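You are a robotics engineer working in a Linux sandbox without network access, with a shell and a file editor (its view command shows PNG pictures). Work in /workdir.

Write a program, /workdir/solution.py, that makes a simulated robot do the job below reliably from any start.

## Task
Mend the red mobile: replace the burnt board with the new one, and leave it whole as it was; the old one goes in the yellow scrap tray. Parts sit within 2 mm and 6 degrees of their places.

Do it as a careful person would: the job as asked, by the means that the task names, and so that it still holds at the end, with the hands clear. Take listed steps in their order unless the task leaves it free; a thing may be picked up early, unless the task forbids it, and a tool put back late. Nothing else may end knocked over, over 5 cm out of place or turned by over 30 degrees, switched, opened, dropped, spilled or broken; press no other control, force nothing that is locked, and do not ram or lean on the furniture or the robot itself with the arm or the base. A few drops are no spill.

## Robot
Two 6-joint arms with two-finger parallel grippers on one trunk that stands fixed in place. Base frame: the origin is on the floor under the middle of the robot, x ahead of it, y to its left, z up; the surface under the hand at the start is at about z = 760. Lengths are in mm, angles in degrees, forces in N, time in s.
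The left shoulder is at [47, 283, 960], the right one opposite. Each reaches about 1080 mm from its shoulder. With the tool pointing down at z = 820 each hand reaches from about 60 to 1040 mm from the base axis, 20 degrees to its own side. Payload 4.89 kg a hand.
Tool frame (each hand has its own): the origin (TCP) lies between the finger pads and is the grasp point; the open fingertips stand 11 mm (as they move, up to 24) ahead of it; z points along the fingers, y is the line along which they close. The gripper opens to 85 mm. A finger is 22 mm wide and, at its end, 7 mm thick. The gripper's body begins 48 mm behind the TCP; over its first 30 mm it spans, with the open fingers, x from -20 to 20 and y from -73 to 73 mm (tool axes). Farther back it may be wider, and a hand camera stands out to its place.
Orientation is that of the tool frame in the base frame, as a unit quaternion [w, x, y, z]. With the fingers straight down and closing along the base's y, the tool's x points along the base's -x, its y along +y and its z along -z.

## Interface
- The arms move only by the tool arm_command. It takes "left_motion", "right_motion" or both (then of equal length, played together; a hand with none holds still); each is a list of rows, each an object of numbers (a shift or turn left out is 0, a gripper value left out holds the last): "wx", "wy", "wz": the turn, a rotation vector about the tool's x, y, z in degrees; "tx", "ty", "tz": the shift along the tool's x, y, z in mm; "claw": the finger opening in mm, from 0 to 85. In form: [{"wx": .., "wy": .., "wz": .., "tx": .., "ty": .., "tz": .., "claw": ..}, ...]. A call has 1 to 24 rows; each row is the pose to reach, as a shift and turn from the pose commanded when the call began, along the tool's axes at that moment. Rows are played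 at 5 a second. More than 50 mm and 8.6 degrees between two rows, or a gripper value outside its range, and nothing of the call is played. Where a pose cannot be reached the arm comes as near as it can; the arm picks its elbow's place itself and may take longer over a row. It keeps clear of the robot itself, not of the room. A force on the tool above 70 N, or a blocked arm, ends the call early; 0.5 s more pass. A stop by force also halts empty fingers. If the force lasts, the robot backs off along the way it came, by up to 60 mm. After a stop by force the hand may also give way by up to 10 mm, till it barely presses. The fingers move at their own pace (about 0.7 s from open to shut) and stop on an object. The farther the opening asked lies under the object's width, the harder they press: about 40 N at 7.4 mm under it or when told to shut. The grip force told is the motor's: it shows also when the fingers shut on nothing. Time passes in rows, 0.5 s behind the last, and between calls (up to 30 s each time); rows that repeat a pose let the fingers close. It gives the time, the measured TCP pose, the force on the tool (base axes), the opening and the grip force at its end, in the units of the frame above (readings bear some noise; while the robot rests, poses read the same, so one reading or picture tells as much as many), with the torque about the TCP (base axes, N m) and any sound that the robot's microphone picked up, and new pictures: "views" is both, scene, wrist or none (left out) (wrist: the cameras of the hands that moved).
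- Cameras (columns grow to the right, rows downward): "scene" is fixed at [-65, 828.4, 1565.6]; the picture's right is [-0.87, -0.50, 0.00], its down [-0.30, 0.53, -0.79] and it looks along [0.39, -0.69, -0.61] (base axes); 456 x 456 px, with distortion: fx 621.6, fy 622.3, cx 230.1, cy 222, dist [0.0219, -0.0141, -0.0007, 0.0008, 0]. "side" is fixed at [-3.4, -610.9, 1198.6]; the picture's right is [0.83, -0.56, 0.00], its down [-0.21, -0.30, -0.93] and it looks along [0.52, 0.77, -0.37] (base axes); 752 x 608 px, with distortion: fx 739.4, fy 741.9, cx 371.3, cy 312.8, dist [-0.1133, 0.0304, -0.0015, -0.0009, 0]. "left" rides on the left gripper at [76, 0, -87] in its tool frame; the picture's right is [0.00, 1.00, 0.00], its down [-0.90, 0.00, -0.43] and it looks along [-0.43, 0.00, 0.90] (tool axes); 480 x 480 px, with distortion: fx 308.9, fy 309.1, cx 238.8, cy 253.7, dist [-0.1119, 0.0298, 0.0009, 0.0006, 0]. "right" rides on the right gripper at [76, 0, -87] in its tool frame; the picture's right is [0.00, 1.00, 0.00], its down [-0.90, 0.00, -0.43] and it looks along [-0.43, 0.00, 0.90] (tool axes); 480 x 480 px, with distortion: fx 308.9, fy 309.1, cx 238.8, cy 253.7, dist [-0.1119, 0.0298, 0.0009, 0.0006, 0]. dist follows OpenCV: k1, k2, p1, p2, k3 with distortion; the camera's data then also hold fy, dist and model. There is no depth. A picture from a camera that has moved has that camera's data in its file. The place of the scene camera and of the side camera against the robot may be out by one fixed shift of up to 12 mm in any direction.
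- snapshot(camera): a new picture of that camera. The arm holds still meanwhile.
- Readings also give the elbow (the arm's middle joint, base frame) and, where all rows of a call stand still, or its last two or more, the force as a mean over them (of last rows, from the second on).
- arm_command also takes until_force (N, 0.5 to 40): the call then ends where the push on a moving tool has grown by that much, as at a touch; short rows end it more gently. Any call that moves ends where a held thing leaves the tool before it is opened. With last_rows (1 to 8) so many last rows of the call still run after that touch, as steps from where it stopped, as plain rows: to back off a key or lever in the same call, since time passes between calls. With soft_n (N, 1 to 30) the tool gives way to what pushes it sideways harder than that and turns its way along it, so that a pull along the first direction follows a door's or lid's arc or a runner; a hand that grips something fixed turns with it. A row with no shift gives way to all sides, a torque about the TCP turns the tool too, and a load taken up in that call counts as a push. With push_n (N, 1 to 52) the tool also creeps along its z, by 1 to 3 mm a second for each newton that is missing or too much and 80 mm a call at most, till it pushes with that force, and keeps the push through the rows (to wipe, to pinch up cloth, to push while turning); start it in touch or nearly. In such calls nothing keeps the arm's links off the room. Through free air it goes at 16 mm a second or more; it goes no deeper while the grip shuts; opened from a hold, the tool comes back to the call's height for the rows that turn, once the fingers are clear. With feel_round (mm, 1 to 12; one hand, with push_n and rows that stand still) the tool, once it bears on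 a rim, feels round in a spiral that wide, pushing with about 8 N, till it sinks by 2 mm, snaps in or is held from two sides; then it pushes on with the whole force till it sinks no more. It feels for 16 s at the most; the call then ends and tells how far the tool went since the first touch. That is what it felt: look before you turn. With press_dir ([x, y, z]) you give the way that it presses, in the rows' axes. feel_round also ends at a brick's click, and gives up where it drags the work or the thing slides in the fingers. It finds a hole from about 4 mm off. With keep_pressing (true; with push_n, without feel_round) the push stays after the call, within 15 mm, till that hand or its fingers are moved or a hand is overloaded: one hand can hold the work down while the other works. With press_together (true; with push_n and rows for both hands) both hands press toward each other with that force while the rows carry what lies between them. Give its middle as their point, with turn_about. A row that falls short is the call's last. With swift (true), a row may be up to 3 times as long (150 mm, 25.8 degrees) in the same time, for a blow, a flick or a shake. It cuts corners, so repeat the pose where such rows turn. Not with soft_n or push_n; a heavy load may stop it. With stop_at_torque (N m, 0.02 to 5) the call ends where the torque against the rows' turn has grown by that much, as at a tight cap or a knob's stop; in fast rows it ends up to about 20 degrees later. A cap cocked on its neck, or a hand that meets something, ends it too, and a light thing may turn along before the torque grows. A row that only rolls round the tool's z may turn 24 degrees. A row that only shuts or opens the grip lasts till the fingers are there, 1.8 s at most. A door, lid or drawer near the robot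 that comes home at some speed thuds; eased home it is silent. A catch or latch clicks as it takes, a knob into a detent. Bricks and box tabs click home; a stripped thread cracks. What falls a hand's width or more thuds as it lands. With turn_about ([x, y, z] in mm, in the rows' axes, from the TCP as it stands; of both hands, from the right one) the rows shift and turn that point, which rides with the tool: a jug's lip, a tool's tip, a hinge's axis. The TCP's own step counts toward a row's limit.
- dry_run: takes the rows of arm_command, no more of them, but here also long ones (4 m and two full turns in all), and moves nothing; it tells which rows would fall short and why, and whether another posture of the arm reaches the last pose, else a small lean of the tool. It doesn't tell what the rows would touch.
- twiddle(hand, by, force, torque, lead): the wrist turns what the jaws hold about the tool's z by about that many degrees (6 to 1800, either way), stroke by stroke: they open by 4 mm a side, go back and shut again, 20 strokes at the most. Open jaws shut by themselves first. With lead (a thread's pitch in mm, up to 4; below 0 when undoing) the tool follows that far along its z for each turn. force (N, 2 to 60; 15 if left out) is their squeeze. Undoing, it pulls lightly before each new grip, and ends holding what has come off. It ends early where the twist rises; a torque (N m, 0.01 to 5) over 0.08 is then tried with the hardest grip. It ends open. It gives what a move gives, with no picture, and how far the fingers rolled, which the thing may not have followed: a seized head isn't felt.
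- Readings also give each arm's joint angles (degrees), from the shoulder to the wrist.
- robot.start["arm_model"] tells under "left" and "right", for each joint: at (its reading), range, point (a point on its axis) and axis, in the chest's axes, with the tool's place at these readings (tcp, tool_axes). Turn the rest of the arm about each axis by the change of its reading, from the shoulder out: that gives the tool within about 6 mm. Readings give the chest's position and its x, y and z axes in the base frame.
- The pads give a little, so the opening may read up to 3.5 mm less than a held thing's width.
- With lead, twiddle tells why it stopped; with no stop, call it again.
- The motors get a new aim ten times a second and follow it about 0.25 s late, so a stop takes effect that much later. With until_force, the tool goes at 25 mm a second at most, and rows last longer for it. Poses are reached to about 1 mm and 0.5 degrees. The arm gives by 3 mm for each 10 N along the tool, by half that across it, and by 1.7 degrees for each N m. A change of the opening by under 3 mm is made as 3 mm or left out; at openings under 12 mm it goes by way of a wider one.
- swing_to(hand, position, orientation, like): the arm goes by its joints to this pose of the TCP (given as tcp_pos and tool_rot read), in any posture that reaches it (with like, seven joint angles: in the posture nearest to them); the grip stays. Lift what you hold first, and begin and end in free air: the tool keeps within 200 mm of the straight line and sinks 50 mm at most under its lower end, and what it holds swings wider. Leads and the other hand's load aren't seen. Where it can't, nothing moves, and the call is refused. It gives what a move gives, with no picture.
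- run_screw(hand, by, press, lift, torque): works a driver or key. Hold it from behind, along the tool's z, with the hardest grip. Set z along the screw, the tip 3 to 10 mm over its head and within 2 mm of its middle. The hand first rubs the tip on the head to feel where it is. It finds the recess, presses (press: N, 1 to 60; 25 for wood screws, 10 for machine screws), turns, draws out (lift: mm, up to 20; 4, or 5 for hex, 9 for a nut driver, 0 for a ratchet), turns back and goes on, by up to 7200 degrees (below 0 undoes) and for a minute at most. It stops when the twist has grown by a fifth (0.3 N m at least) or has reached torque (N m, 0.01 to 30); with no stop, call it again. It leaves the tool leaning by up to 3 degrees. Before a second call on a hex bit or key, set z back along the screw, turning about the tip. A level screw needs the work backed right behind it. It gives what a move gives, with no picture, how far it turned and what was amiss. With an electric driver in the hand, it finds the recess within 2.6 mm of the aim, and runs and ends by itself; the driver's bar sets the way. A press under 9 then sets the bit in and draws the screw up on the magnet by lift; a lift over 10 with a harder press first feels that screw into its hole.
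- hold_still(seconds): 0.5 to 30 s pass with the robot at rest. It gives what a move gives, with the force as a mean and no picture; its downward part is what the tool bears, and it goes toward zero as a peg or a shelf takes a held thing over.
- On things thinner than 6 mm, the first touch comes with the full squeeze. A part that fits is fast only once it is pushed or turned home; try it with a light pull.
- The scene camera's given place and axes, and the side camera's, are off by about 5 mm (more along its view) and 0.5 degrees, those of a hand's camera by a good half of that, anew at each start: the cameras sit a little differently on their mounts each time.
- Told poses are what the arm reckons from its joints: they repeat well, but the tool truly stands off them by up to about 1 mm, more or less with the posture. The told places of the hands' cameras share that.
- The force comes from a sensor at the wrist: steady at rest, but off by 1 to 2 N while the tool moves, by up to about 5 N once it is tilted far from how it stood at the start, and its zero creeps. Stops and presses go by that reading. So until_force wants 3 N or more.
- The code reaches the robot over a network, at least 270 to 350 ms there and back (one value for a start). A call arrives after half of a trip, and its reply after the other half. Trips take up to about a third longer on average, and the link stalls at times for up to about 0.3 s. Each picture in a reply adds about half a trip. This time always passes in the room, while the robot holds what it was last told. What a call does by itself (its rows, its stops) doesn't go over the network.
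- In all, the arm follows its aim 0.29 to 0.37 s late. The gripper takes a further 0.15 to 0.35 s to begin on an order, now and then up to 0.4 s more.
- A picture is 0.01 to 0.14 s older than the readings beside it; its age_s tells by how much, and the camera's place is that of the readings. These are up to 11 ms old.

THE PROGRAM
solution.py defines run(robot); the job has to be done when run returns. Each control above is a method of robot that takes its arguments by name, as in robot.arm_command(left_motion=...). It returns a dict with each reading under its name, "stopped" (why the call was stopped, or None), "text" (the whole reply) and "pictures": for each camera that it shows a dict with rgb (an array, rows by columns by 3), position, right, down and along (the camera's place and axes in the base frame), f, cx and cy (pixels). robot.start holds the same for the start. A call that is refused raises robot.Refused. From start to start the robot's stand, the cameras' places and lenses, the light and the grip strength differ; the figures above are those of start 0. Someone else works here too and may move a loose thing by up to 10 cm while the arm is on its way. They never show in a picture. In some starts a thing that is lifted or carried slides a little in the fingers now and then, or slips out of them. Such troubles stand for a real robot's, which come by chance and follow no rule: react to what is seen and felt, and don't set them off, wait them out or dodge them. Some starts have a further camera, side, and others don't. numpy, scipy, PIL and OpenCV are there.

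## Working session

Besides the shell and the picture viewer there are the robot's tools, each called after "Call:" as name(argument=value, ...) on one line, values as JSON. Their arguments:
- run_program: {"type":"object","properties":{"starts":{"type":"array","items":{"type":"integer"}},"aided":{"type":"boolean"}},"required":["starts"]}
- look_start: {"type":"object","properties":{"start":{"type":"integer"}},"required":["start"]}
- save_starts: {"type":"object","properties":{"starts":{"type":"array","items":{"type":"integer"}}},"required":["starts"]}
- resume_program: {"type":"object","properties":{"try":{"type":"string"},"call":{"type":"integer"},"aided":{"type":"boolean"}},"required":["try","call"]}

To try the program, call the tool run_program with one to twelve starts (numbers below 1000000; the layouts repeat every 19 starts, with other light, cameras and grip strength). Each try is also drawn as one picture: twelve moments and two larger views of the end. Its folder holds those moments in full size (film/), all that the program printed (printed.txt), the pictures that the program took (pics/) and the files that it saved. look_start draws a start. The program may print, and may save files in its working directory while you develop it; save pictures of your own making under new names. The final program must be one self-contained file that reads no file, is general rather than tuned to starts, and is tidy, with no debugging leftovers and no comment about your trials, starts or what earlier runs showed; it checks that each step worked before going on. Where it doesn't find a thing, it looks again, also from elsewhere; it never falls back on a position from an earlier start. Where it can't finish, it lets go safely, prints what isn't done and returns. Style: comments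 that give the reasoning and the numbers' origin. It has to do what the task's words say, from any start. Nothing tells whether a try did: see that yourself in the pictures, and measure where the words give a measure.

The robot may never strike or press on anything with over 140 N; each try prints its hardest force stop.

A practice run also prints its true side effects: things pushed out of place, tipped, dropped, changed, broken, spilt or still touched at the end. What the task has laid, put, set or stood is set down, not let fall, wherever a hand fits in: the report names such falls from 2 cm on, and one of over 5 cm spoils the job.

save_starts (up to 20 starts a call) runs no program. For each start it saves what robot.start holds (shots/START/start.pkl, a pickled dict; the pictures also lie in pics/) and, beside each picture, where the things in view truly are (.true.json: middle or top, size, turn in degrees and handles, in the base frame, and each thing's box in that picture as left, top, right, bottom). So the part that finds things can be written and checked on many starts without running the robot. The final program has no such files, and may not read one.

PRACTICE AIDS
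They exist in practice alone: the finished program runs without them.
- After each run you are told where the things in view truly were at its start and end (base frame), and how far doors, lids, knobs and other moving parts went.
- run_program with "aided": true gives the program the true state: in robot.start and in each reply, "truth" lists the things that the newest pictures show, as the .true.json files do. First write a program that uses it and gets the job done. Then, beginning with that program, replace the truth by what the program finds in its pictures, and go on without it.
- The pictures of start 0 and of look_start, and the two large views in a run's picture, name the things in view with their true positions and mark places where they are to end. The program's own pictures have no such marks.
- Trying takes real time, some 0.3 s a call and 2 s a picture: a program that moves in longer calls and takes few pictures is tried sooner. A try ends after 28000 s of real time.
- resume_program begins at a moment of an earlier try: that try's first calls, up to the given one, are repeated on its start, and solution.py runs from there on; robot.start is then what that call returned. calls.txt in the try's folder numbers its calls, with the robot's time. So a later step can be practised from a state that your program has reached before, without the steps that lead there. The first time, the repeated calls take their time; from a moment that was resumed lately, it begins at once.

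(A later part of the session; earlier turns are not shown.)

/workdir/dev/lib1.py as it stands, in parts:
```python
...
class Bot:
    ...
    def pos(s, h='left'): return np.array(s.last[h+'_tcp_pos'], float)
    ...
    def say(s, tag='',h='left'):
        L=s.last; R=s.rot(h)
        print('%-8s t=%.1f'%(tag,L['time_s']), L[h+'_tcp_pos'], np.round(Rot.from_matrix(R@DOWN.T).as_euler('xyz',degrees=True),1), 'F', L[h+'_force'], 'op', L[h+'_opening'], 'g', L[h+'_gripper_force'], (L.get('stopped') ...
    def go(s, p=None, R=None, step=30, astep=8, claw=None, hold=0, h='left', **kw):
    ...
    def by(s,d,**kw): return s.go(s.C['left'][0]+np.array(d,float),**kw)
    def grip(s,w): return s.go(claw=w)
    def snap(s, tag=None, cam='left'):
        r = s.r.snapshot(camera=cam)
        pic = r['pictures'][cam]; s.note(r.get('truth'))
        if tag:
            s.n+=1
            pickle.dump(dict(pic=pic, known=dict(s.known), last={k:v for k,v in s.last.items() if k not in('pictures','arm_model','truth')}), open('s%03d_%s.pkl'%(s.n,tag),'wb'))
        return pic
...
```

```bash
cd /workdir; for s in 12 2; do echo == $s; grep -E "truth|!!|grip|stopp|slid" runs/009_start$s/printed.txt | cut -c1-200; done
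```

```text
== 12
       truth new board [415.0, 165.0, 777.0] -90.0 0 [773.0, 780.0]
       truth keypad shell [405.0, -10.0, 787.0] -90.0 0 [782.0, 791.0]
       truth battery cover [405.0, -10.0, 792.0] -90.0 0 [786.0, 798.0]
       truth leaflet [595.0, 30.0, 893.0] -90.0 0 [760.0, 1025.0]
       truth scrap tray [395.0, -215.0, 775.0] -90.0 0 [766.0, 784.0]
       truth phone holder [405.0, -17.0, 775.0] -90.0 0 [766.0, 785.0]
grip     t=39.9 [405.4, -10.1, 810.4] [  0.2  -0.3 -90. ] F [0.0, 0.4, 1.1] op 46.7 g 30.3  
!!       t=42.2 [405.5, -10.3, 818.0] [  0.2  -0.3 -90. ] F [0.6, 0.8, -0.5] op 46.7 g 30.2  {'heard': 'pop'}
       truth battery cover [405.0, -10.0, 811.0] -90.0 0 [805.0, 816.0]
       truth small battery [405.0, -30.0, 791.0] -90.0 0 [788.0, 794.0]
       truth aerial clip [405.0, 8.0, 793.0] -90.0 0 [790.0, 796.0]
       truth battery cover [290.0, -60.0, 811.0] -90.0 0 [805.0, 817.0]
       truth burnt board [405.0, -22.0, 790.0] -90.0 0 [786.0, 794.0]
       truth battery cover [290.0, -60.0, 778.0] -90.0 0 [772.0, 784.0]
touch    t=52.9 [290.0, -60.5, 790.1] [  0.2  -0.3 -90. ] F [-0.2, 0.3, -0.5] op 46.7 g 30.2 stopped in row 12 (left hand): the force on the tool changed by as much as was asked; the commanded pose no
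       truth battery cover [290.0, -60.0, 772.0] -90.0 0 [766.0, 777.0]
grip     t=82.7 [405.4, 10.0, 815.3] [ -0.2   0.  -90. ] F [0.2, 1.2, 1.7] op 33.1 g 20.1  
!!       t=85.0 [405.7, 9.9, 822.6] [ -0.2   0.  -89.9] F [-0.1, 0.5, 0.4] op 32.8 g 20.7  {'heard': 'pop'}
       truth aerial clip [405.0, 8.0, 807.0] -90.0 0 [804.0, 810.0]
       truth aerial clip [290.0, 35.0, 807.0] -90.0 0 [804.0, 810.0]
       truth aerial clip [290.0, 35.0, 775.0] -90.0 0 [771.0, 778.0]
touch    t=94.7 [290.3, 37.1, 791.4] [ -0.2   0.  -89.9] F [0.3, 1.1, 1.4] op 32.8 g 20.5 stopped in row 9 (left hand): the force on the tool changed by as much as was asked; the commanded pose now li
       truth aerial clip [290.0, 35.0, 769.0] -90.0 0 [766.0, 772.0]
grip     t=106.7 [405.2, -30.2, 813.3] [ -0.2   0.  -89.9] F [0.1, 1.5, 1.3] op 33.9 g 20.6  
       truth small battery [405.0, -30.0, 808.0] -90.0 0 [805.0, 810.0]
       truth small battery [290.0, 100.0, 808.0] -90.0 0 [805.0, 811.0]
       truth small battery [290.0, 101.0, 775.0] -90.0 0 [772.0, 778.0]
touch    t=119.7 [290.5, 100.2, 791.4] [ -0.2   0.  -89.9] F [0.8, 0.2, 0.7] op 33.9 g 20.3 stopped in row 11 (left hand): the force on the tool changed by as much as was asked; the commanded pose now
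       truth small battery [290.0, 100.0, 769.0] -90.0 0 [766.0, 772.0]
grip     t=143.7 [405.3, 8.1, 812.6] [ -0.2   0.  -89.9] F [0.3, 0.3, 1.7] op 28.1 g 20.3  
       truth burnt board [405.0, -22.0, 809.0] -90.0 0 [805.0, 813.0]
       truth burnt board [395.0, -215.0, 809.0] -90.0 0 [805.0, 813.0]
       truth burnt board [395.0, -214.0, 780.0] -90.0 0 [776.0, 784.0]
touch    t=157.0 [395.4, -184.3, 796.8] [ -0.2   0.  -89.9] F [0.4, 0.1, 1.5] op 28.1 g 20.5 stopped in row 12 (left hand): the force on the tool changed by as much as was asked; the commanded pose no
       truth burnt board [394.0, -215.0, 774.0] -90.0 0 [770.0, 777.0]
grip     t=204.2 [415.7, 195.4, 799.8] [ -0.1  -0.1 -89.9] F [0.0, 0.1, -0.1] op 28.1 g 17.8  
       truth new board [415.0, 165.0, 809.0] -90.0 0 [805.0, 813.0]
       truth new board [405.0, -22.0, 809.0] -90.0 0 [805.0, 813.0]
       truth new board [405.0, -22.0, 796.0] -90.0 0 [792.0, 800.0]
touch    t=217.0 [405.6, 9.0, 813.1] [ -0.1  -0.2 -89.9] F [-0.3, 0.1, 1.9] op 28.1 g 18.2 stopped in row 10 (left hand): the force on the tool changed by as much as was asked; the commanded pose now 
       truth new board [405.0, -22.0, 790.0] -90.0 0 [786.0, 794.0]
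       truth small battery [262.0, 162.0, 769.0] -89.0 0 [766.0, 772.0]
grip     t=247.1 [263.0, 162.1, 791.3] [  0.2   0.1 -89. ] F [0.3, -0.2, 0.3] op 33.9 g 20.9  
       truth small battery [262.0, 162.0, 808.0] -89.0 0 [805.0, 811.0]
       truth small battery [405.0, -31.0, 808.0] -90.0 0 [805.0, 810.0]
       truth small battery [405.0, -30.0, 797.0] -90.0 0 [794.0, 799.0]
touch    t=260.6 [405.4, -30.3, 813.4] [ -0.2   0.  -90. ] F [0.0, 0.2, 0.7] op 33.9 g 20.5 stopped in row 10 (left hand): the force on the tool changed by as much as was asked; the commanded pose now
       truth small battery [405.0, -30.0, 791.0] -90.0 0 [788.0, 794.0]
grip     t=291.3 [290.7, 37.5, 790.7] [  0.   -0.2 -90.2] F [0.2, 0.4, 0.9] op 33.1 g 18.5  
       truth aerial clip [290.0, 35.0, 810.0] -90.0 3 [806.0, 813.0]
       truth aerial clip [406.0, 8.0, 809.0] -90.0 3 [805.0, 813.0]
       truth aerial clip [405.0, 8.0, 800.0] -90.0 3 [797.0, 804.0]
touch    t=303.8 [405.7, 9.9, 814.5] [  0.   -0.2 -90.2] F [0.1, 0.3, 1.7] op 33.1 g 18.7 stopped in row 12 (left hand): the force on the tool changed by as much as was asked; the commanded pose now l
!!       t=312.0 [405.3, 10.3, 812.9] [  0.2   0.  -90.2] F [-2.4, 2.8, 11.1] op 33.1 g 18.3  {'heard': 'snap'}
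       truth aerial clip [405.0, 8.0, 793.0] -90.0 1 [790.0, 796.0]
       truth aerial clip [405.0, 8.0, 793.0] -90.0 0 [790.0, 796.0]
       truth burnt board [395.0, -215.0, 774.0] -90.0 0 [770.0, 777.0]
grip     t=347.6 [290.9, -59.8, 790.0] [  0.   -0.2 -90. ] F [0.8, 0.1, -0.2] op 46.7 g 30.1  
       truth battery cover [290.0, -60.0, 811.0] -90.0 0 [805.0, 816.0]
       truth battery cover [405.0, -10.0, 811.0] -90.0 0 [805.0, 816.0]
       truth battery cover [405.0, -10.0, 799.0] -90.0 0 [793.0, 804.0]
touch    t=360.1 [405.3, -9.9, 811.4] [  0.   -0.2 -90. ] F [-0.4, 0.2, 0.5] op 46.7 g 29.8 stopped in row 11 (left hand): the force on the tool changed by as much as was asked; the commanded pose now
       truth battery cover [405.0, -10.0, 793.0] -90.0 0 [787.0, 799.0]
== 2
       truth new board [465.0, 115.0, 777.0] -90.0 0 [773.0, 780.0]
       truth keypad shell [455.0, -60.0, 787.0] -90.0 0 [782.0, 791.0]
       truth battery cover [455.0, -60.0, 792.0] -90.0 0 [786.0, 798.0]
       truth leaflet [645.0, -20.0, 893.0] -90.0 0 [760.0, 1025.0]
       truth scrap tray [445.0, -265.0, 775.0] -90.0 0 [766.0, 784.0]
       truth phone holder [455.0, -67.0, 775.0] -90.0 0 [766.0, 785.0]
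grip     t=37.2 [454.5, -59.7, 810.1] [  0.1   0.1 -90.3] F [0.1, 0.4, 0.3] op 47.2 g 27.3  
!!       t=39.4 [454.7, -60.0, 817.8] [  0.2   0.1 -90.3] F [0.3, -0.1, -0.4] op 47.2 g 27.6  {'heard': 'pop'}
       truth battery cover [455.0, -60.0, 811.0] -90.0 0 [805.0, 816.0]
       truth small battery [455.0, -80.0, 791.0] -90.0 0 [788.0, 794.0]
       truth aerial clip [455.0, -42.0, 793.0] -90.0 0 [790.0, 796.0]
       truth battery cover [340.0, -109.0, 811.0] -90.0 0 [805.0, 817.0]
       truth burnt board [455.0, -72.0, 790.0] -90.0 0 [786.0, 794.0]
       truth battery cover [340.0, -110.0, 777.0] -90.0 0 [772.0, 783.0]
touch    t=49.4 [340.1, -109.7, 790.0] [  0.1   0.1 -90.3] F [0.6, 0.2, 1.1] op 47.2 g 27.6 stopped in row 11 (left hand): the force on the tool changed by as much as was asked; the commanded pose now
       truth battery cover [341.0, -110.0, 772.0] -90.0 0 [766.0, 777.0]
!!       t=77.5 [454.8, -40.1, 815.2] [  0.    0.  -89.8] F [0.3, 0.1, 0.6] op 32.8 g 14.9  {'heard': 'pop'}
grip     t=77.5 [454.8, -40.1, 815.2] [  0.    0.  -89.8] F [0.3, 0.1, 0.6] op 32.8 g 14.9  {'heard': 'pop'}
       truth aerial clip [455.0, -42.0, 807.0] -90.0 0 [804.0, 811.0]
       truth aerial clip [340.0, -14.0, 808.0] -90.0 0 [805.0, 811.0]
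       truth aerial clip [340.0, -14.0, 775.0] -90.0 0 [772.0, 778.0]
touch    t=88.7 [339.5, -12.6, 791.5] [  0.    0.  -89.8] F [0.6, -0.3, 0.9] op 32.8 g 15.2 stopped in row 9 (left hand): the force on the tool changed by as much as was asked; the commanded pose now 
       truth aerial clip [340.0, -14.0, 769.0] -90.0 0 [766.0, 772.0]
grip     t=100.5 [454.8, -79.5, 813.1] [  0.    0.  -89.8] F [0.4, -0.2, 0.1] op 34.1 g 16.9  
       truth small battery [456.0, -80.0, 808.0] -90.0 0 [805.0, 810.0]
       truth small battery [341.0, 50.0, 808.0] -90.0 0 [805.0, 810.0]
       truth small battery [341.0, 50.0, 775.0] -90.0 0 [772.0, 778.0]
touch    t=112.7 [340.1, 50.4, 791.3] [  0.    0.  -89.8] F [0.7, -0.5, 0.8] op 34.1 g 17.5 stopped in row 11 (left hand): the force on the tool changed by as much as was asked; the commanded pose now
       truth small battery [341.0, 50.0, 769.0] -90.0 0 [766.0, 772.0]
grip     t=135.7 [454.9, -41.3, 813.0] [ -0.1   0.1 -90. ] F [-0.4, -0.1, 1.1] op 27.9 g 14.6  
       truth burnt board [455.0, -72.0, 809.0] -90.0 0 [805.0, 813.0]
       truth burnt board [446.0, -265.0, 808.0] -90.0 0 [804.0, 812.0]
       truth burnt board [445.0, -265.0, 779.0] -90.0 0 [776.0, 783.0]
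touch    t=148.2 [445.1, -234.4, 797.1] [  0.    0.2 -90. ] F [0.9, -0.2, 1.0] op 27.9 g 15.0 stopped in row 12 (left hand): the force on the tool changed by as much as was asked; the commanded pose n
       truth burnt board [446.0, -265.0, 774.0] -90.0 0 [770.0, 777.0]
grip     t=192.8 [465.5, 145.5, 799.7] [ -0.    0.2 -90.2] F [0.7, -0.2, 0.4] op 27.9 g 16.9  
       truth new board [465.0, 115.0, 809.0] -90.0 0 [805.0, 813.0]
       truth new board [455.0, -72.0, 807.0] -90.0 3 [801.0, 813.0]
       truth new board [456.0, -72.0, 794.0] -90.0 3 [788.0, 800.0]
touch    t=204.1 [454.9, -41.8, 816.6] [ -0.    0.2 -90.2] F [0.5, 0.0, 1.2] op 27.9 g 17.1 stopped in row 6 (left hand): the force on the tool changed by as much as was asked; the commanded pose now 
       truth new board [455.0, -72.0, 790.0] -90.0 0 [786.0, 794.0]
grip     t=232.6 [341.0, 50.2, 791.4] [  0.1  -0.1 -89.8] F [0.9, -0.1, 0.1] op 34.1 g 17.5  
       truth small battery [341.0, 50.0, 808.0] -90.0 0 [805.0, 811.0]
       truth small battery [456.0, -80.0, 807.0] -90.0 0 [804.0, 810.0]
       truth small battery [456.0, -80.0, 796.0] -90.0 0 [793.0, 799.0]
touch    t=245.1 [455.3, -79.6, 813.2] [  0.2  -0.1 -89.8] F [0.1, -0.1, 0.6] op 34.1 g 17.1 stopped in row 12 (left hand): the force on the tool changed by as much as was asked; the commanded pose no
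       truth small battery [456.0, -80.0, 791.0] -90.0 0 [788.0, 794.0]
grip     t=273.3 [340.0, -11.5, 791.2] [  0.1  -0.1 -90. ] F [0.6, -0.5, 0.7] op 32.8 g 16.9  
       truth aerial clip [341.0, -14.0, 808.0] -90.0 0 [805.0, 811.0]
       truth aerial clip [456.0, -42.0, 807.0] -90.0 0 [804.0, 811.0]
       truth aerial clip [456.0, -42.0, 799.0] -90.0 0 [796.0, 802.0]
touch    t=284.5 [455.0, -39.4, 816.1] [  0.1  -0.1 -90. ] F [-0.7, 0.0, 0.9] op 32.8 g 16.9 stopped in row 9 (left hand): the force on the tool changed by as much as was asked; the commanded pose now
!!       t=293.9 [454.7, -39.2, 815.1] [  0.   0. -90.] F [-3.7, 3.6, 13.2] op 32.8 g 16.7  {'heard': 'snap'}
       truth aerial clip [455.0, -42.0, 793.0] -90.0 0 [790.0, 796.0]
grip     t=325.4 [341.4, -109.3, 791.0] [ -0.    0.2 -90.1] F [0.0, -0.2, 0.8] op 46.8 g 27.3  
       truth battery cover [342.0, -110.0, 811.0] -90.0 0 [805.0, 816.0]
       truth battery cover [456.0, -60.0, 810.0] -90.0 0 [804.0, 816.0]
       truth battery cover [456.0, -60.0, 798.0] -90.0 0 [792.0, 804.0]
touch    t=337.2 [455.3, -59.5, 812.2] [ -0.1   0.1 -90.2] F [-0.3, -0.2, 1.3] op 46.8 g 27.5 stopped in row 10 (left hand): the force on the tool changed by as much as was asked; the commanded pose n
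       truth battery cover [456.0, -60.0, 793.0] -90.0 0 [787.0, 799.0]
       truth new board [456.0, -72.0, 790.0] -90.0 0 [786.0, 794.0]
       truth battery cover [455.0, -60.0, 793.0] -90.0 0 [787.0, 799.0]
```

View /workdir/runs/009_start3/film.png

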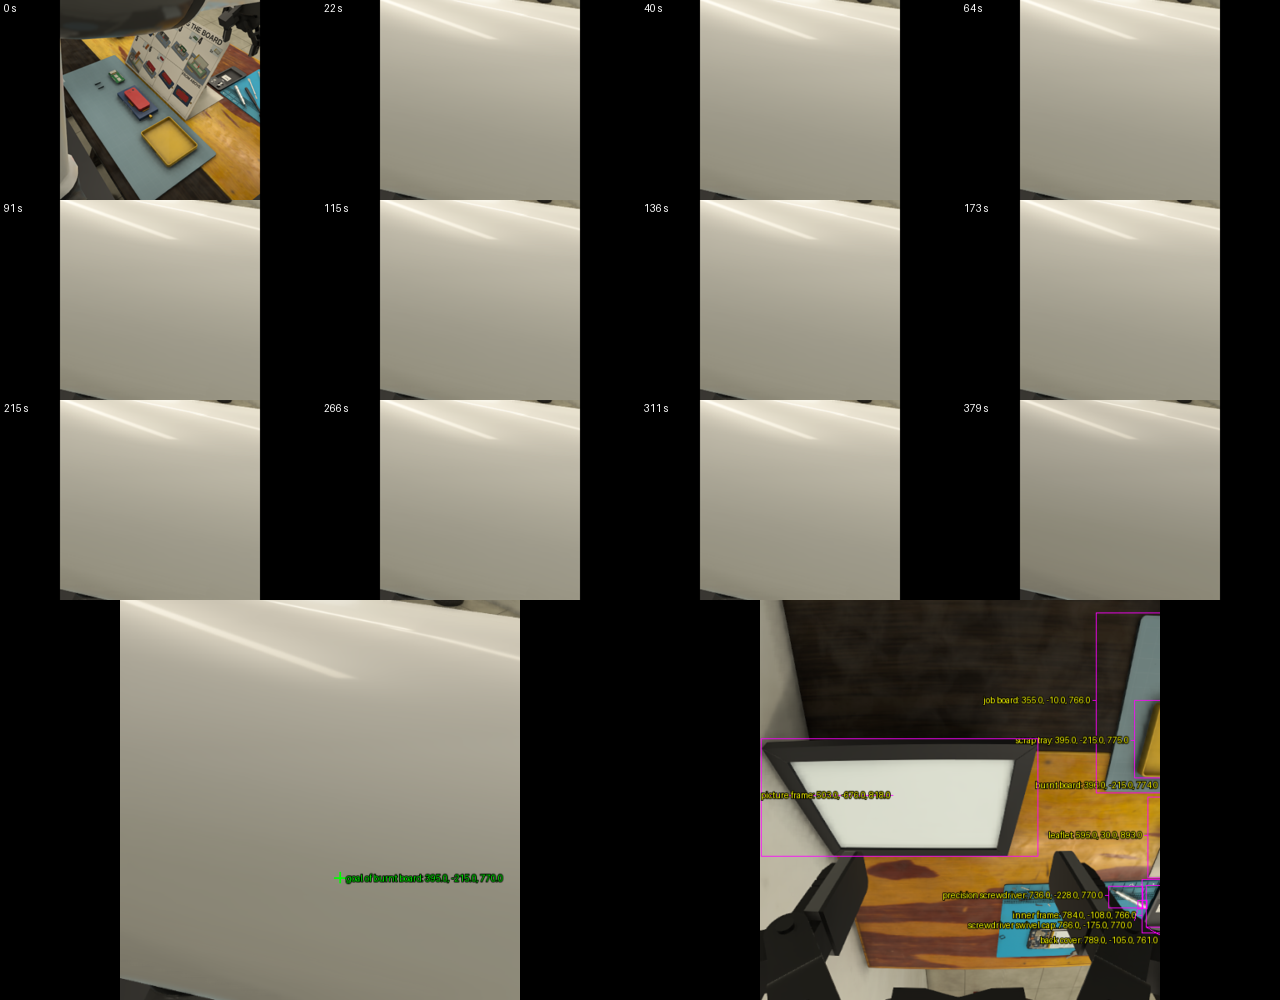

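```bash
cd /workdir; tail -45 runs/009_start12/calls.txt | cut -c1-200; tail -22 runs/009_start12/printed.txt | cut -c1-200
```

```text
210 320.5 s snapshot
211 322.6 s arm_command
212 324.8 s arm_command
213 325.1 s snapshot
214 327.4 s arm_command
215 327.7 s snapshot
216 330.4 s arm_command
217 330.7 s snapshot
218 333.5 s arm_command
219 333.9 s snapshot
220 336.5 s arm_command
221 336.8 s snapshot
222 338.3 s arm_command
223 341.9 s arm_command
224 342.3 s snapshot
225 344.7 s arm_command
226 345.1 s snapshot
227 347.6 s arm_command
228 349.8 s arm_command
229 351.6 s arm_command
230 352.0 s snapshot
231 354.6 s arm_command
232 354.9 s snapshot
233 356.6 s arm_command
234 356.9 s snapshot
235 360.1 s arm_command
236 361.7 s arm_command
237 363.4 s arm_command
238 365.1 s arm_command
239 366.7 s arm_command
240 368.4 s arm_command
241 370.0 s arm_command
242 371.6 s arm_command
243 372.0 s snapshot
244 373.4 s arm_command
245 375.1 s arm_command
246 376.5 s arm_command
247 376.9 s snapshot
248 378.7 s arm_command
249 380.1 s arm_command
250 380.5 s snapshot
251 382.8 s arm_command
252 383.1 s snapshot
253 385.7 s arm_command
254 386.1 s snapshot
       truth aerial clip [405.0, 8.0, 793.0] -90.0 1 [790.0, 796.0]
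eased    t=317.1 [405.3, 10.3, 812.4] [  0.    0.  -90.2] F [0.7, -0.5, 1.1] op 32.8 g 18.0  
       truth aerial clip [405.0, 8.0, 793.0] -90.0 0 [790.0, 796.0]
       truth burnt board [395.0, -215.0, 774.0] -90.0 0 [770.0, 777.0]
grip     t=347.6 [290.9, -59.8, 790.0] [  0.   -0.2 -90. ] F [0.8, 0.1, -0.2] op 46.7 g 30.1  
pulled   t=349.8 [290.6, -59.6, 798.1] [  0.   -0.2 -90. ] F [0.5, 0.3, 0.1] op 46.7 g 30.4  
lifted   t=351.6 [290.6, -59.5, 828.8] [  0.   -0.2 -90. ] F [0.3, 1.0, -0.2] op 46.7 g 30.4  
       truth battery cover [290.0, -60.0, 811.0] -90.0 0 [805.0, 816.0]
carried  t=354.6 [405.4, -10.2, 829.0] [  0.   -0.2 -90. ] F [-0.4, 0.1, 0.0] op 46.7 g 30.3  
       truth battery cover [405.0, -10.0, 811.0] -90.0 0 [805.0, 816.0]
       truth battery cover [405.0, -10.0, 799.0] -90.0 0 [793.0, 804.0]
hover    t=356.6 [405.4, -10.1, 816.9] [  0.   -0.2 -90. ] F [-0.5, 0.0, 0.1] op 46.7 g 29.9  
touch    t=360.1 [405.3, -9.9, 811.4] [  0.   -0.2 -90. ] F [-0.4, 0.2, 0.5] op 46.7 g 29.8 stopped in row 11 (left hand): the force on the tool changed by as much as was asked; the commanded pose now
press    t=361.7 [405.4, -10.0, 811.3] [  0.   -0.2 -90. ] F [-0.7, 0.5, 2.7] op 46.7 g 30.3  
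press    t=363.4 [405.5, -10.0, 811.3] [  0.   -0.2 -90. ] F [-1.1, 0.7, 5.1] op 46.7 g 30.1  
press    t=365.1 [405.6, -10.0, 811.2] [  0.   -0.2 -90. ] F [-1.3, 1.7, 7.4] op 46.7 g 30.1  
press    t=366.7 [405.7, -10.0, 811.2] [  0.   -0.2 -90. ] F [-1.9, 2.1, 10.4] op 46.7 g 30.0  
press    t=368.4 [405.8, -10.0, 811.2] [  0.   -0.2 -90. ] F [-2.8, 2.8, 12.7] op 46.7 g 30.7  
press    t=370.0 [405.8, -10.0, 811.1] [ -0.   -0.2 -89.8] F [-3.2, 3.5, 15.5] op 46.7 g 30.1  
press    t=371.6 [405.7, -10.0, 811.0] [ -0.   -0.2 -89.8] F [-4.0, 3.6, 18.1] op 46.7 g 30.1  
       truth battery cover [405.0, -10.0, 793.0] -90.0 0 [787.0, 799.0]
eased    t=373.4 [405.6, -9.9, 811.3] [  0.   -0.2 -90. ] F [-0.7, 1.1, 0.9] op 46.7 g 30.4  
```

```bash
cd /workdir/dev; cat > e8.py <<'E'
def run(robot):
    b = Bot(robot) if 'left_tcp_pos' in robot.start else None
    print(robot.start.keys())
    b.say('start')
    g=b.pos()[:2]
    b.go([*g,808],step=0.8,until_force=3); b.say('touch')
    for k in range(16):
        b.by([0,0,-1.0],hold=1); b.say('press')
        if b.last['left_force'][2]>42 or 'heard' in b.last: break
    b.snap('pressed')
    b.go([*g,b.pos()[2]]); b.say('eased')
    b.grip(60); b.by([0,0,25]); b.snap('after')
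    for t in b.last.get('truth',[]): print(t)
    r=robot.snapshot(camera='left')
    for t in r['truth']: print(t)
E
cat lib1.py e8.py > ../solution.py
```

```text
(no output)
```

Call:
resume_program(try="runs/009_start12", call=233, aided=true)

```text
start 12: the program ran to its end; ended at 382 s after 18 calls; force stops 0; side effects: none; picture: runs/010_start12/film.png
truly, at the start (base frame, mm): new board middle [415.0, 165.0, 777.0], turned -90.0 degrees; keypad shell middle [405.0, -10.0, 787.0], turned -90.0 degrees; battery cover middle [405.0, -10.0, 792.0], turned -90.0 degrees; yellow scrap tray top [395.0, -215.0, 770.0], turned -90.0 degrees; leaflet middle [595.0, 30.0, 893.0], turned -90.0 degrees; suction cup middle [600.0, 290.0, 781.0], turned 90.0 degrees; scrap tray middle [395.0, -215.0, 775.0], turned -90.0 degrees; cleaning brush middle [762.0, -267.0, 772.0], turned 63.0 degrees; sim card middle [730.0, -405.0, 762.0], turned 92.0 degrees; precision screwdriver middle [736.0, -227.0, 770.0], turned 61.0 degrees; sim card middle [730.0, -426.0, 762.0], turned -177.0 degrees; volume key middle [713.0, -457.0, 763.0], turned 67.0 degrees; phone holder middle [405.0, -17.0, 775.0], turned -90.0 degrees; sim tray middle [737.0, -448.0, 765.0], turned 95.0 degrees; fingerprint sensor middle [761.0, -419.0, 763.0], turned 86.0 degrees; screwdriver swivel cap middle [766.0, -175.0, 770.0], turned to -0.0 degrees (shut 0.0, open 360.0)
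truly, at the end (base frame, mm): new board middle [405.0, -22.0, 790.0], turned -90.0 degrees; keypad shell middle [405.0, -10.0, 787.0], turned -90.0 degrees; battery cover middle [405.0, -10.0, 792.0], turned -90.0 degrees; burnt board middle [395.0, -215.0, 774.0], turned -90.0 degrees; yellow scrap tray top [395.0, -215.0, 770.0], turned -90.0 degrees; phone holder middle [405.0, -18.0, 775.0], turned -90.0 degrees; job board middle [355.0, -10.0, 766.0], turned -90.0 degrees; leaflet middle [595.0, 30.0, 893.0], turned -90.0 degrees; scrap tray middle [395.0, -215.0, 775.0], turned -90.0 degrees; picture frame middle [503.0, -676.0, 818.0], turned 90.0 degrees; suction cup middle [600.0, 290.0, 781.0], turned 90.0 degrees; inner frame middle [785.0, -108.0, 766.0], turned -1.0 degrees; precision screwdriver middle [736.0, -227.0, 770.0], turned 61.0 degrees; screwdriver swivel cap middle [766.0, -175.0, 770.0], turned to -0.0 degrees (shut 0.0, open 360.0); back cover middle [789.0, -105.0, 761.0], turned 1.0 degrees; cleaning brush middle [762.0, -267.0, 772.0], turned 63.0 degrees
truly, parts that move: screwdriver swivel cap turns from 0 (shut) to 360 (open) degrees: -0 at the start, -0 to -0 on the way, -0 at the end
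61.0], 'size': [166.0, 77.0, 1.0], 'yaw': 1.0, 'tilt': 0, 'foot_top_z': [760.0, 761.0]}
{'name': 'cleaning brush', 'centre': [762.0, -267.0, 772.0], 'size': [164.0, 22.0, 15.0], 'yaw': 63.0, 'tilt': 0, 'foot_top_z': [764.0, 779.0]}
{'name': 'new board', 'centre': [405.0, -22.0, 790.0], 'size': [78.0, 38.0, 8.0], 'yaw': -90.0, 'tilt': 0, 'foot_top_z': [786.0, 794.0]}
{'name': 'keypad shell', 'centre': [405.0, -10.0, 787.0], 'size': [112.0, 47.0, 9.0], 'yaw': -90.0, 'tilt': 0, 'foot_top_z': [782.0, 791.0]}
{'name': 'battery cover', 'centre': [405.0, -10.0, 792.0], 'size': [112.0, 47.0, 11.0], 'yaw': -90.0, 'tilt': 0, 'foot_top_z': [786.0, 798.0]}
{'name': 'burnt board', 'centre': [395.0, -215.0, 774.0], 'size': [78.0, 38.0, 8.0], 'yaw': -90.0, 'tilt': 0, 'foot_top_z': [770.0, 777.0]}
{'name': 'yellow scrap tray', 'top': [395.0, -215.0, 770.0], 'size': [140.0, 110.0], 'yaw': -90.0}
{'name': 'phone holder', 'centre': [405.0, -18.0, 775.0], 'size': [175.0, 80.0, 19.0], 'yaw': -90.0, 'tilt': 0, 'foot_top_z': [766.0, 785.0]}
{'name': 'job board', 'centre': [355.0, -10.0, 766.0], 'size': [660.0, 270.0, 13.0], 'yaw': -90.0, 'tilt': 0, 'foot_top_z': [760.0, 773.0]}
{'name': 'leaflet', 'centre': [595.0, 30.0, 893.0], 'size': [420.0, 193.0, 265.0], 'yaw': -90.0, 'tilt': 0, 'foot_top_z': [760.0, 1025.0]}
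{'name': 'scrap tray', 'centre': [395.0, -215.0, 775.0], 'size': [150.0, 120.0, 18.0], 'yaw': -90.0, 'tilt': 0, 'foot_top_z': [766.0, 784.0]}
{'name': 'picture frame', 'centre': [503.0, -676.0, 818.0], 'size': [343.0, 255.0, 14.0], 'yaw': 90.0, 'tilt': 24, 'foot_top_z': [760.0, 876.0]}
{'name': 'suction cup', 'centre': [600.0, 290.0, 781.0], 'size': [38.0, 38.0, 42.0], 'yaw': 90.0, 'tilt': 0, 'foot_top_z': [760.0, 802.0]}
{'name': 'inner frame', 'centre': [785.0, -108.0, 766.0], 'size': [168.0, 78.0, 8.0], 'yaw': -1.0, 'tilt': 1, 'foot_top_z': [761.0, 770.0]}
{'name': 'precision screwdriver', 'centre': [736.0, -227.0, 770.0], 'size': [103.0, 12.0, 12.0], 'yaw': 61.0, 'tilt': 0, 'foot_top_z': [763.0, 777.0]}
{'name': 'screwdriver swivel cap', 'centre': [766.0, -175.0, 770.0], 'moves': 'turns', 'axis': [0.49, 0.87, 0.01], 'pivot': [765.0, -177.0, 770.0], 'now': -0.0, 'shut_open': [0.0, 360.0]}
{'name': 'back cover', 'centre': [789.0, -105.0, 761.0], 'size': [166.0, 77.0, 1.0], 'yaw': 1.0, 'tilt': 0, 'foot_top_z': [760.0, 761.0]}
{'name': 'cleaning brush', 'centre': [762.0, -267.0, 772.0], 'size': [164.0, 22.0, 15.0], 'yaw': 63.0, 'tilt': 0, 'foot_top_z': [764.0, 779.0]}
```

```bash
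cd /workdir; grep -v "^{" runs/010_start12/printed.txt | cut -c1-200
```

```text
       truth new board [405.0, -22.0, 790.0] -90.0 0 [786.0, 794.0]
       truth keypad shell [405.0, -10.0, 787.0] -90.0 0 [782.0, 791.0]
       truth battery cover [405.0, -10.0, 799.0] -90.0 0 [793.0, 804.0]
       truth phone holder [405.0, -17.0, 775.0] -90.0 0 [766.0, 785.0]
       truth leaflet [595.0, 30.0, 893.0] -90.0 0 [760.0, 1025.0]
       truth scrap tray [395.0, -215.0, 775.0] -90.0 0 [766.0, 784.0]
dict_keys(['stopped', 'text', 'time_s', 'left_tcp_pos', 'left_tool_rot', 'left_force', 'left_ft_torque', 'left_opening', 'left_gripper_force', 'left_joint angles', 'left_elbow', 'right_tcp_pos', 'righ
start    t=356.6 [405.3, -10.1, 817.0] [  0.   -0.2 -90. ] F [-0.5, 0.0, 0.1] op 46.7 g 29.8  
touch    t=359.6 [405.4, -9.8, 811.3] [  0.   -0.2 -90. ] F [0.5, 0.5, 1.1] op 46.7 g 30.3 stopped in row 11 (left hand): the force on the tool changed by as much as was asked; the commanded pose now 
press    t=361.1 [405.4, -9.9, 811.2] [  0.   -0.2 -90. ] F [0.4, 0.7, 3.1] op 46.7 g 30.5  
press    t=362.5 [405.4, -9.9, 811.2] [  0.   -0.2 -90. ] F [-0.3, 1.3, 6.1] op 46.7 g 30.1  
press    t=364.0 [405.6, -9.9, 811.1] [  0.   -0.2 -90. ] F [-0.3, 1.6, 8.3] op 46.7 g 29.8  
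press    t=365.4 [405.7, -10.0, 811.1] [  0.   -0.2 -90. ] F [-0.9, 2.3, 10.9] op 46.7 g 30.2  
press    t=366.9 [405.8, -9.9, 811.1] [  0.   -0.2 -90. ] F [-1.9, 3.1, 13.4] op 46.7 g 30.6  
press    t=368.3 [405.8, -9.9, 811.0] [ -0.   -0.2 -89.8] F [-2.5, 3.2, 15.4] op 46.7 g 30.4  
press    t=369.8 [405.9, -10.0, 811.0] [ -0.   -0.2 -89.8] F [-2.9, 3.9, 18.1] op 46.7 g 29.8  
press    t=371.2 [405.9, -10.0, 810.9] [ -0.   -0.2 -89.8] F [-3.0, 4.2, 20.7] op 46.7 g 30.3  
press    t=372.7 [405.9, -10.0, 810.9] [ -0.1  -0.1 -89.8] F [-4.1, 5.0, 23.3] op 46.7 g 30.4  
press    t=374.1 [405.9, -9.9, 811.1] [ -0.1  -0.1 -90. ] F [-4.5, 5.7, 26.0] op 46.7 g 30.9  
!!       t=375.6 [405.9, -9.9, 811.0] [ -0.2  -0.1 -90. ] F [-4.6, 5.8, 28.2] op 46.7 g 30.5  {'heard': 'snap'}
    None
press    t=375.6 [405.9, -9.9, 811.0] [ -0.2  -0.1 -90. ] F [-4.6, 5.8, 28.2] op 46.7 g 30.5  {'heard': 'snap'}
       truth battery cover [405.0, -10.0, 792.0] -90.0 0 [786.0, 798.0]
       truth burnt board [395.0, -215.0, 774.0] -90.0 0 [770.0, 777.0]
eased    t=377.4 [405.6, -9.7, 809.9] [  0.   -0.2 -90. ] F [0.3, -0.1, -2.1] op 46.7 g 30.2  
       truth phone holder [405.0, -18.0, 775.0] -90.0 0 [766.0, 785.0]
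```

```bash
cd /workdir; for f in dev/e3.py dev/e4.py dev/e5.py dev/e6.py; do echo "== $f"; cat $f | head -50; done | cut -c1-170; ls runs/*/printed.txt | xargs wc -l
```

```text
== dev/e3.py
def run(robot):
    b = Bot(robot)
    x0,y0 = 405,40
    h='left'
    R=tool(-90)
    b.go(h,[x0,y0,850],R)
    b.go(h,[x0-115,y0-40,850],R)
    b.go(h,[x0-115,y0-40,797],R)
    b.go(h,[x0-115,y0-40,785],R,step=1,until_force=3); b.say(h)
    b.grip(h,58); b.say(h)
    b.go(h,[x0-115,y0-40,850],R)
    b.grip(h,85)
    for nm,t,d,yaw,pitch in [('a',[x0,y0,795],135,-90,0),('b',[x0,y0+20,795],135,-90,-25),('c',[x0,y0+20,795],135,-90,25),('d',[x0,y0+20,795],140,-45,10),('e',[x0,y0,795]
        p,R=b.cam_at(h,t,d,yaw,pitch)
        if abs(Rot.from_matrix(R@b.rot(h).T).as_rotvec(degrees=True)[2])>30:
            b.go(h,b.pos(h)+[0,0,30])
            b.go(h,p+[0,0,30],R)
        b.go(h,p,R,hold=1); b.say(h)
        b.snap(h,nm); 
        if nm=='a': show(b.truth)
    b.snap('side','side')
== dev/e4.py
def run(robot):
    b = Bot(robot)
    x0,y0 = 405,40
    h='left'
    R=tool(-90)
    def pick(xy,ztip,w,tag):
        b.go(h,[*xy,845],R,claw=w+10)
        b.go(h,[*xy,ztip+reach(w)+4],R,hold=1)
        b.go(h,[*xy,ztip+reach(w)],R,hold=1); b.say(h,tag)
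        b.snap(h,tag+'_pre')
        b.grip(h,w-5); b.say(h)
        for k in range(5):
            b.cmd(h,[{'tz':-1.0}]*3); b.say(h)
        b.go(h,[*xy,845],R); b.say(h)
        b.snap(h,tag+'_held'); showp(b.truth)
    def put(xy,z,w):
        b.go(h,[*xy,845],R)
        b.go(h,[*xy,z+6],R)
        b.go(h,[*xy,z-6],R,step=1,until_force=3); b.say(h,'put')
        b.grip(h,w+10)
        b.go(h,[*xy,845],R)
    pick([x0,y0+21],791.5,33,'clip')
    put([x0-110,y0+80],766+1.5+reach(33),33)
    b.grip(h,85)
    tour(b,h,'noclip_',[x0,y0,792],[('a',-90,0),('b',-90,-25),('c',-90,25)])
    pick([x0,y0-20],790.0,34,'batt')
    put([x0-90,y0+175],773+2+reach(34),34)
    b.grip(h,85)
    tour(b,h,'batt_',[x0-90,y0+175,775],[('a',-90,0),('b',-90,30)])
    tour(b,h,'clip_',[x0-110,y0+80,770],[('a',-90,0),('b',-90,35)])
    b.go(h,b.pos(h)+[0,0,40])
    tour(b,h,'burnt_',[x0,y0-10,790],[('a',-90,0),('b',-90,-25),('c',-90,25),('d',0,0),('e',0,-25),('f',0,25),('g',90,20)])
    showp(b.truth)
== dev/e5.py
def run(robot):
    b = Bot(robot)
    x0,y0 = 405,40
    h='left'
    R=tool(-90)
    def pick(xy,ztip,w,tag):
        b.go(h,[*xy,845],R,claw=w+12)
        b.go(h,[*xy,ztip+reach(w)+4],R,hold=1)
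        b.go(h,[*xy,ztip+reach(w)],R,hold=1); b.say(h,tag)
        b.snap(h,tag+'_pre')
        b.grip(h,w-6); b.say(h)
        for k in range(5):
            b.cmd(h,[{'tz':-1.0}]*3); b.say(h)
        b.go(h,[*xy,845],R); b.say(h)
        b.snap(h,tag+'_held'); showp(b.truth)
    def put(xy,z,w):
        b.go(h,[*xy,845],R)
        b.go(h,[*xy,z+6],R)
        b.go(h,[*xy,z-6],R,step=1,until_force=3); b.say(h,'put')
        b.grip(h,w+10)
        b.go(h,[*xy,845],R)
    b.go(h,b.pos(h)+[0,0,30])
    b.go(h,[x0,y0+18,860],tool(0)); b.go(h,[x0,y0+18,860],R)
    pick([x0,y0+18],789.5,28,'burnt')
    put([x0-10,y0-205+30],770+3.5+reach(28),28)
    b.snap(h,'tray'); showp(b.truth)
    b.grip(h,85)
    tour(b,h,'empty_',[x0,y0-10,788],[('a',-90,0),('b',-90,-25),('c',-90,25),('d',0,0),('e',0,-25),('f',0,30)],d=130)
    b.go(h,b.pos(h)+[0,0,30])
    tour(b,h,'new_',[x0+10,y0+175,777],[('d',0,0),('e',0,-25),('f',0,40),('a',-90,0),('b',-90,-25),('c',-90,40)],d=130)
    b.go(h,b.pos(h)+[0,0,30])
    pick([x0+10,y0+175+30.5],776.3,28,'new')
    b.go(h,[x0,y0+18,845],R,hold=1)
    b.snap(h,'new_over'); showp(b.truth)
    b.go(h,[x0,y0+18,819],R,hold=1)
    b.snap(h,'new_over2'); showp(b.truth); b.say(h)
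    b.go(h,[x0,y0+18,809],R,step=0.7,until_force=3); b.say(h,'put')
    b.snap(h,'new_in'); showp(b.truth)
    for k in range(5):
        b.cmd(h,[{'tz':0.7}]*3); b.say(h)
    b.snap(h,'new_in2'); showp(b.truth)
== dev/e6.py
def run(robot):
    b = Bot(robot)
    ph = np.array(T(robot.start['truth'],'battery cover')['centre'])
    x0,y0 = ph[:2]
    h='left'
    b.go('right', [x0,-600,1100])
    C=[b.pos(h), b.rot(h)]
    def mv(p,R=None,tag='',hold=0,step=40,**kw):
        p0,R0=C
        if R is None: R=R0
        d=R0.T@(np.array(p,float)-p0); w=Rot.from_matrix(R0.T@R).as_rotvec(degrees=True)
        n=max(1,int(math.ceil(max(np.linalg.norm(d)/step,np.linalg.norm(w)/8))))
        rows=[dict(zip(('tx','ty','tz','wx','wy','wz'),[float(v) for v in np.r_[d*i/n,w*i/n]])) for i in list(range(1,n+1))+[n]*hold]
        b.cmd(h,rows,**kw)
        C[0]=np.array(p,float); C[1]=R
        rep(tag+' d=%s w=%s'%(np.round(C[0]-p0,1),np.round(R0@w,1)))
    def rep(tag):
        print('t=%.1f'%b.last['time_s'],'err',np.round(b.pos(h)-C[0],2),np.round(Rot.from_matrix(b.rot(h)@C[1].T).as_rotvec(degrees=True),2),b.last['left_joint angles'],t
    R=tool(-90)
    mv([x0-40,y0+100,1080],R)
    P=np.array([x0,y0,860.])
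    mv(P,R)
    for k in range(2):
        b.last=robot.hold_still(seconds=1); rep('still')
    mv(P,R,'same'); mv(P,R,'same')
    rng=np.random.default_rng(0)
    for ax in range(3):
        for d in [0.2,0.2,0.2,0.5,-0.2,-0.2,-0.2,-0.5,1,2,-1,-2,5,-5,20,-20]:
            e=np.zeros(3); e[ax]=d
            mv(C[0]+e)
    for d in [0.1,0.1,0.1,0.2,0.3,-0.1,-0.1,-0.1,-0.2,-0.3,-1,1,5,-5]:
        mv(C[0],Rz(d)@C[1])
    for d in [0.1,0.1,0.1,0.2,0.3,-0.1,-0.1,-0.1,-0.2,-0.3,-1,1,5,-5]:
        mv(C[0],Rx(d)@C[1])
    for k in range(6):
        mv(P+[rng.uniform(-80,0),rng.uniform(-80,80),0],R)
        mv(P,R,'back')
        mv(P-[0,0,20],R,'down',step=5)
        r=robot.snapshot(camera='left'); p=r['pictures']['left']
        print('    cam',np.round(b.rot(h).T@(p['position']-b.pos(h)),2), list(r))
    45 runs/002_start0/printed.txt
    77 runs/003_start0/printed.txt
    23 runs/004_start0/printed.txt
    38 runs/005_start0/printed.txt
    68 runs/006_start0/printed.txt
    68 runs/007_start0/printed.txt
   106 runs/008_start1/printed.txt
   114 runs/009_start12/printed.txt
   113 runs/009_start2/printed.txt
   116 runs/009_start3/printed.txt
   114 runs/009_start6/printed.txt
    58 runs/010_start12/printed.txt
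   940 total
```

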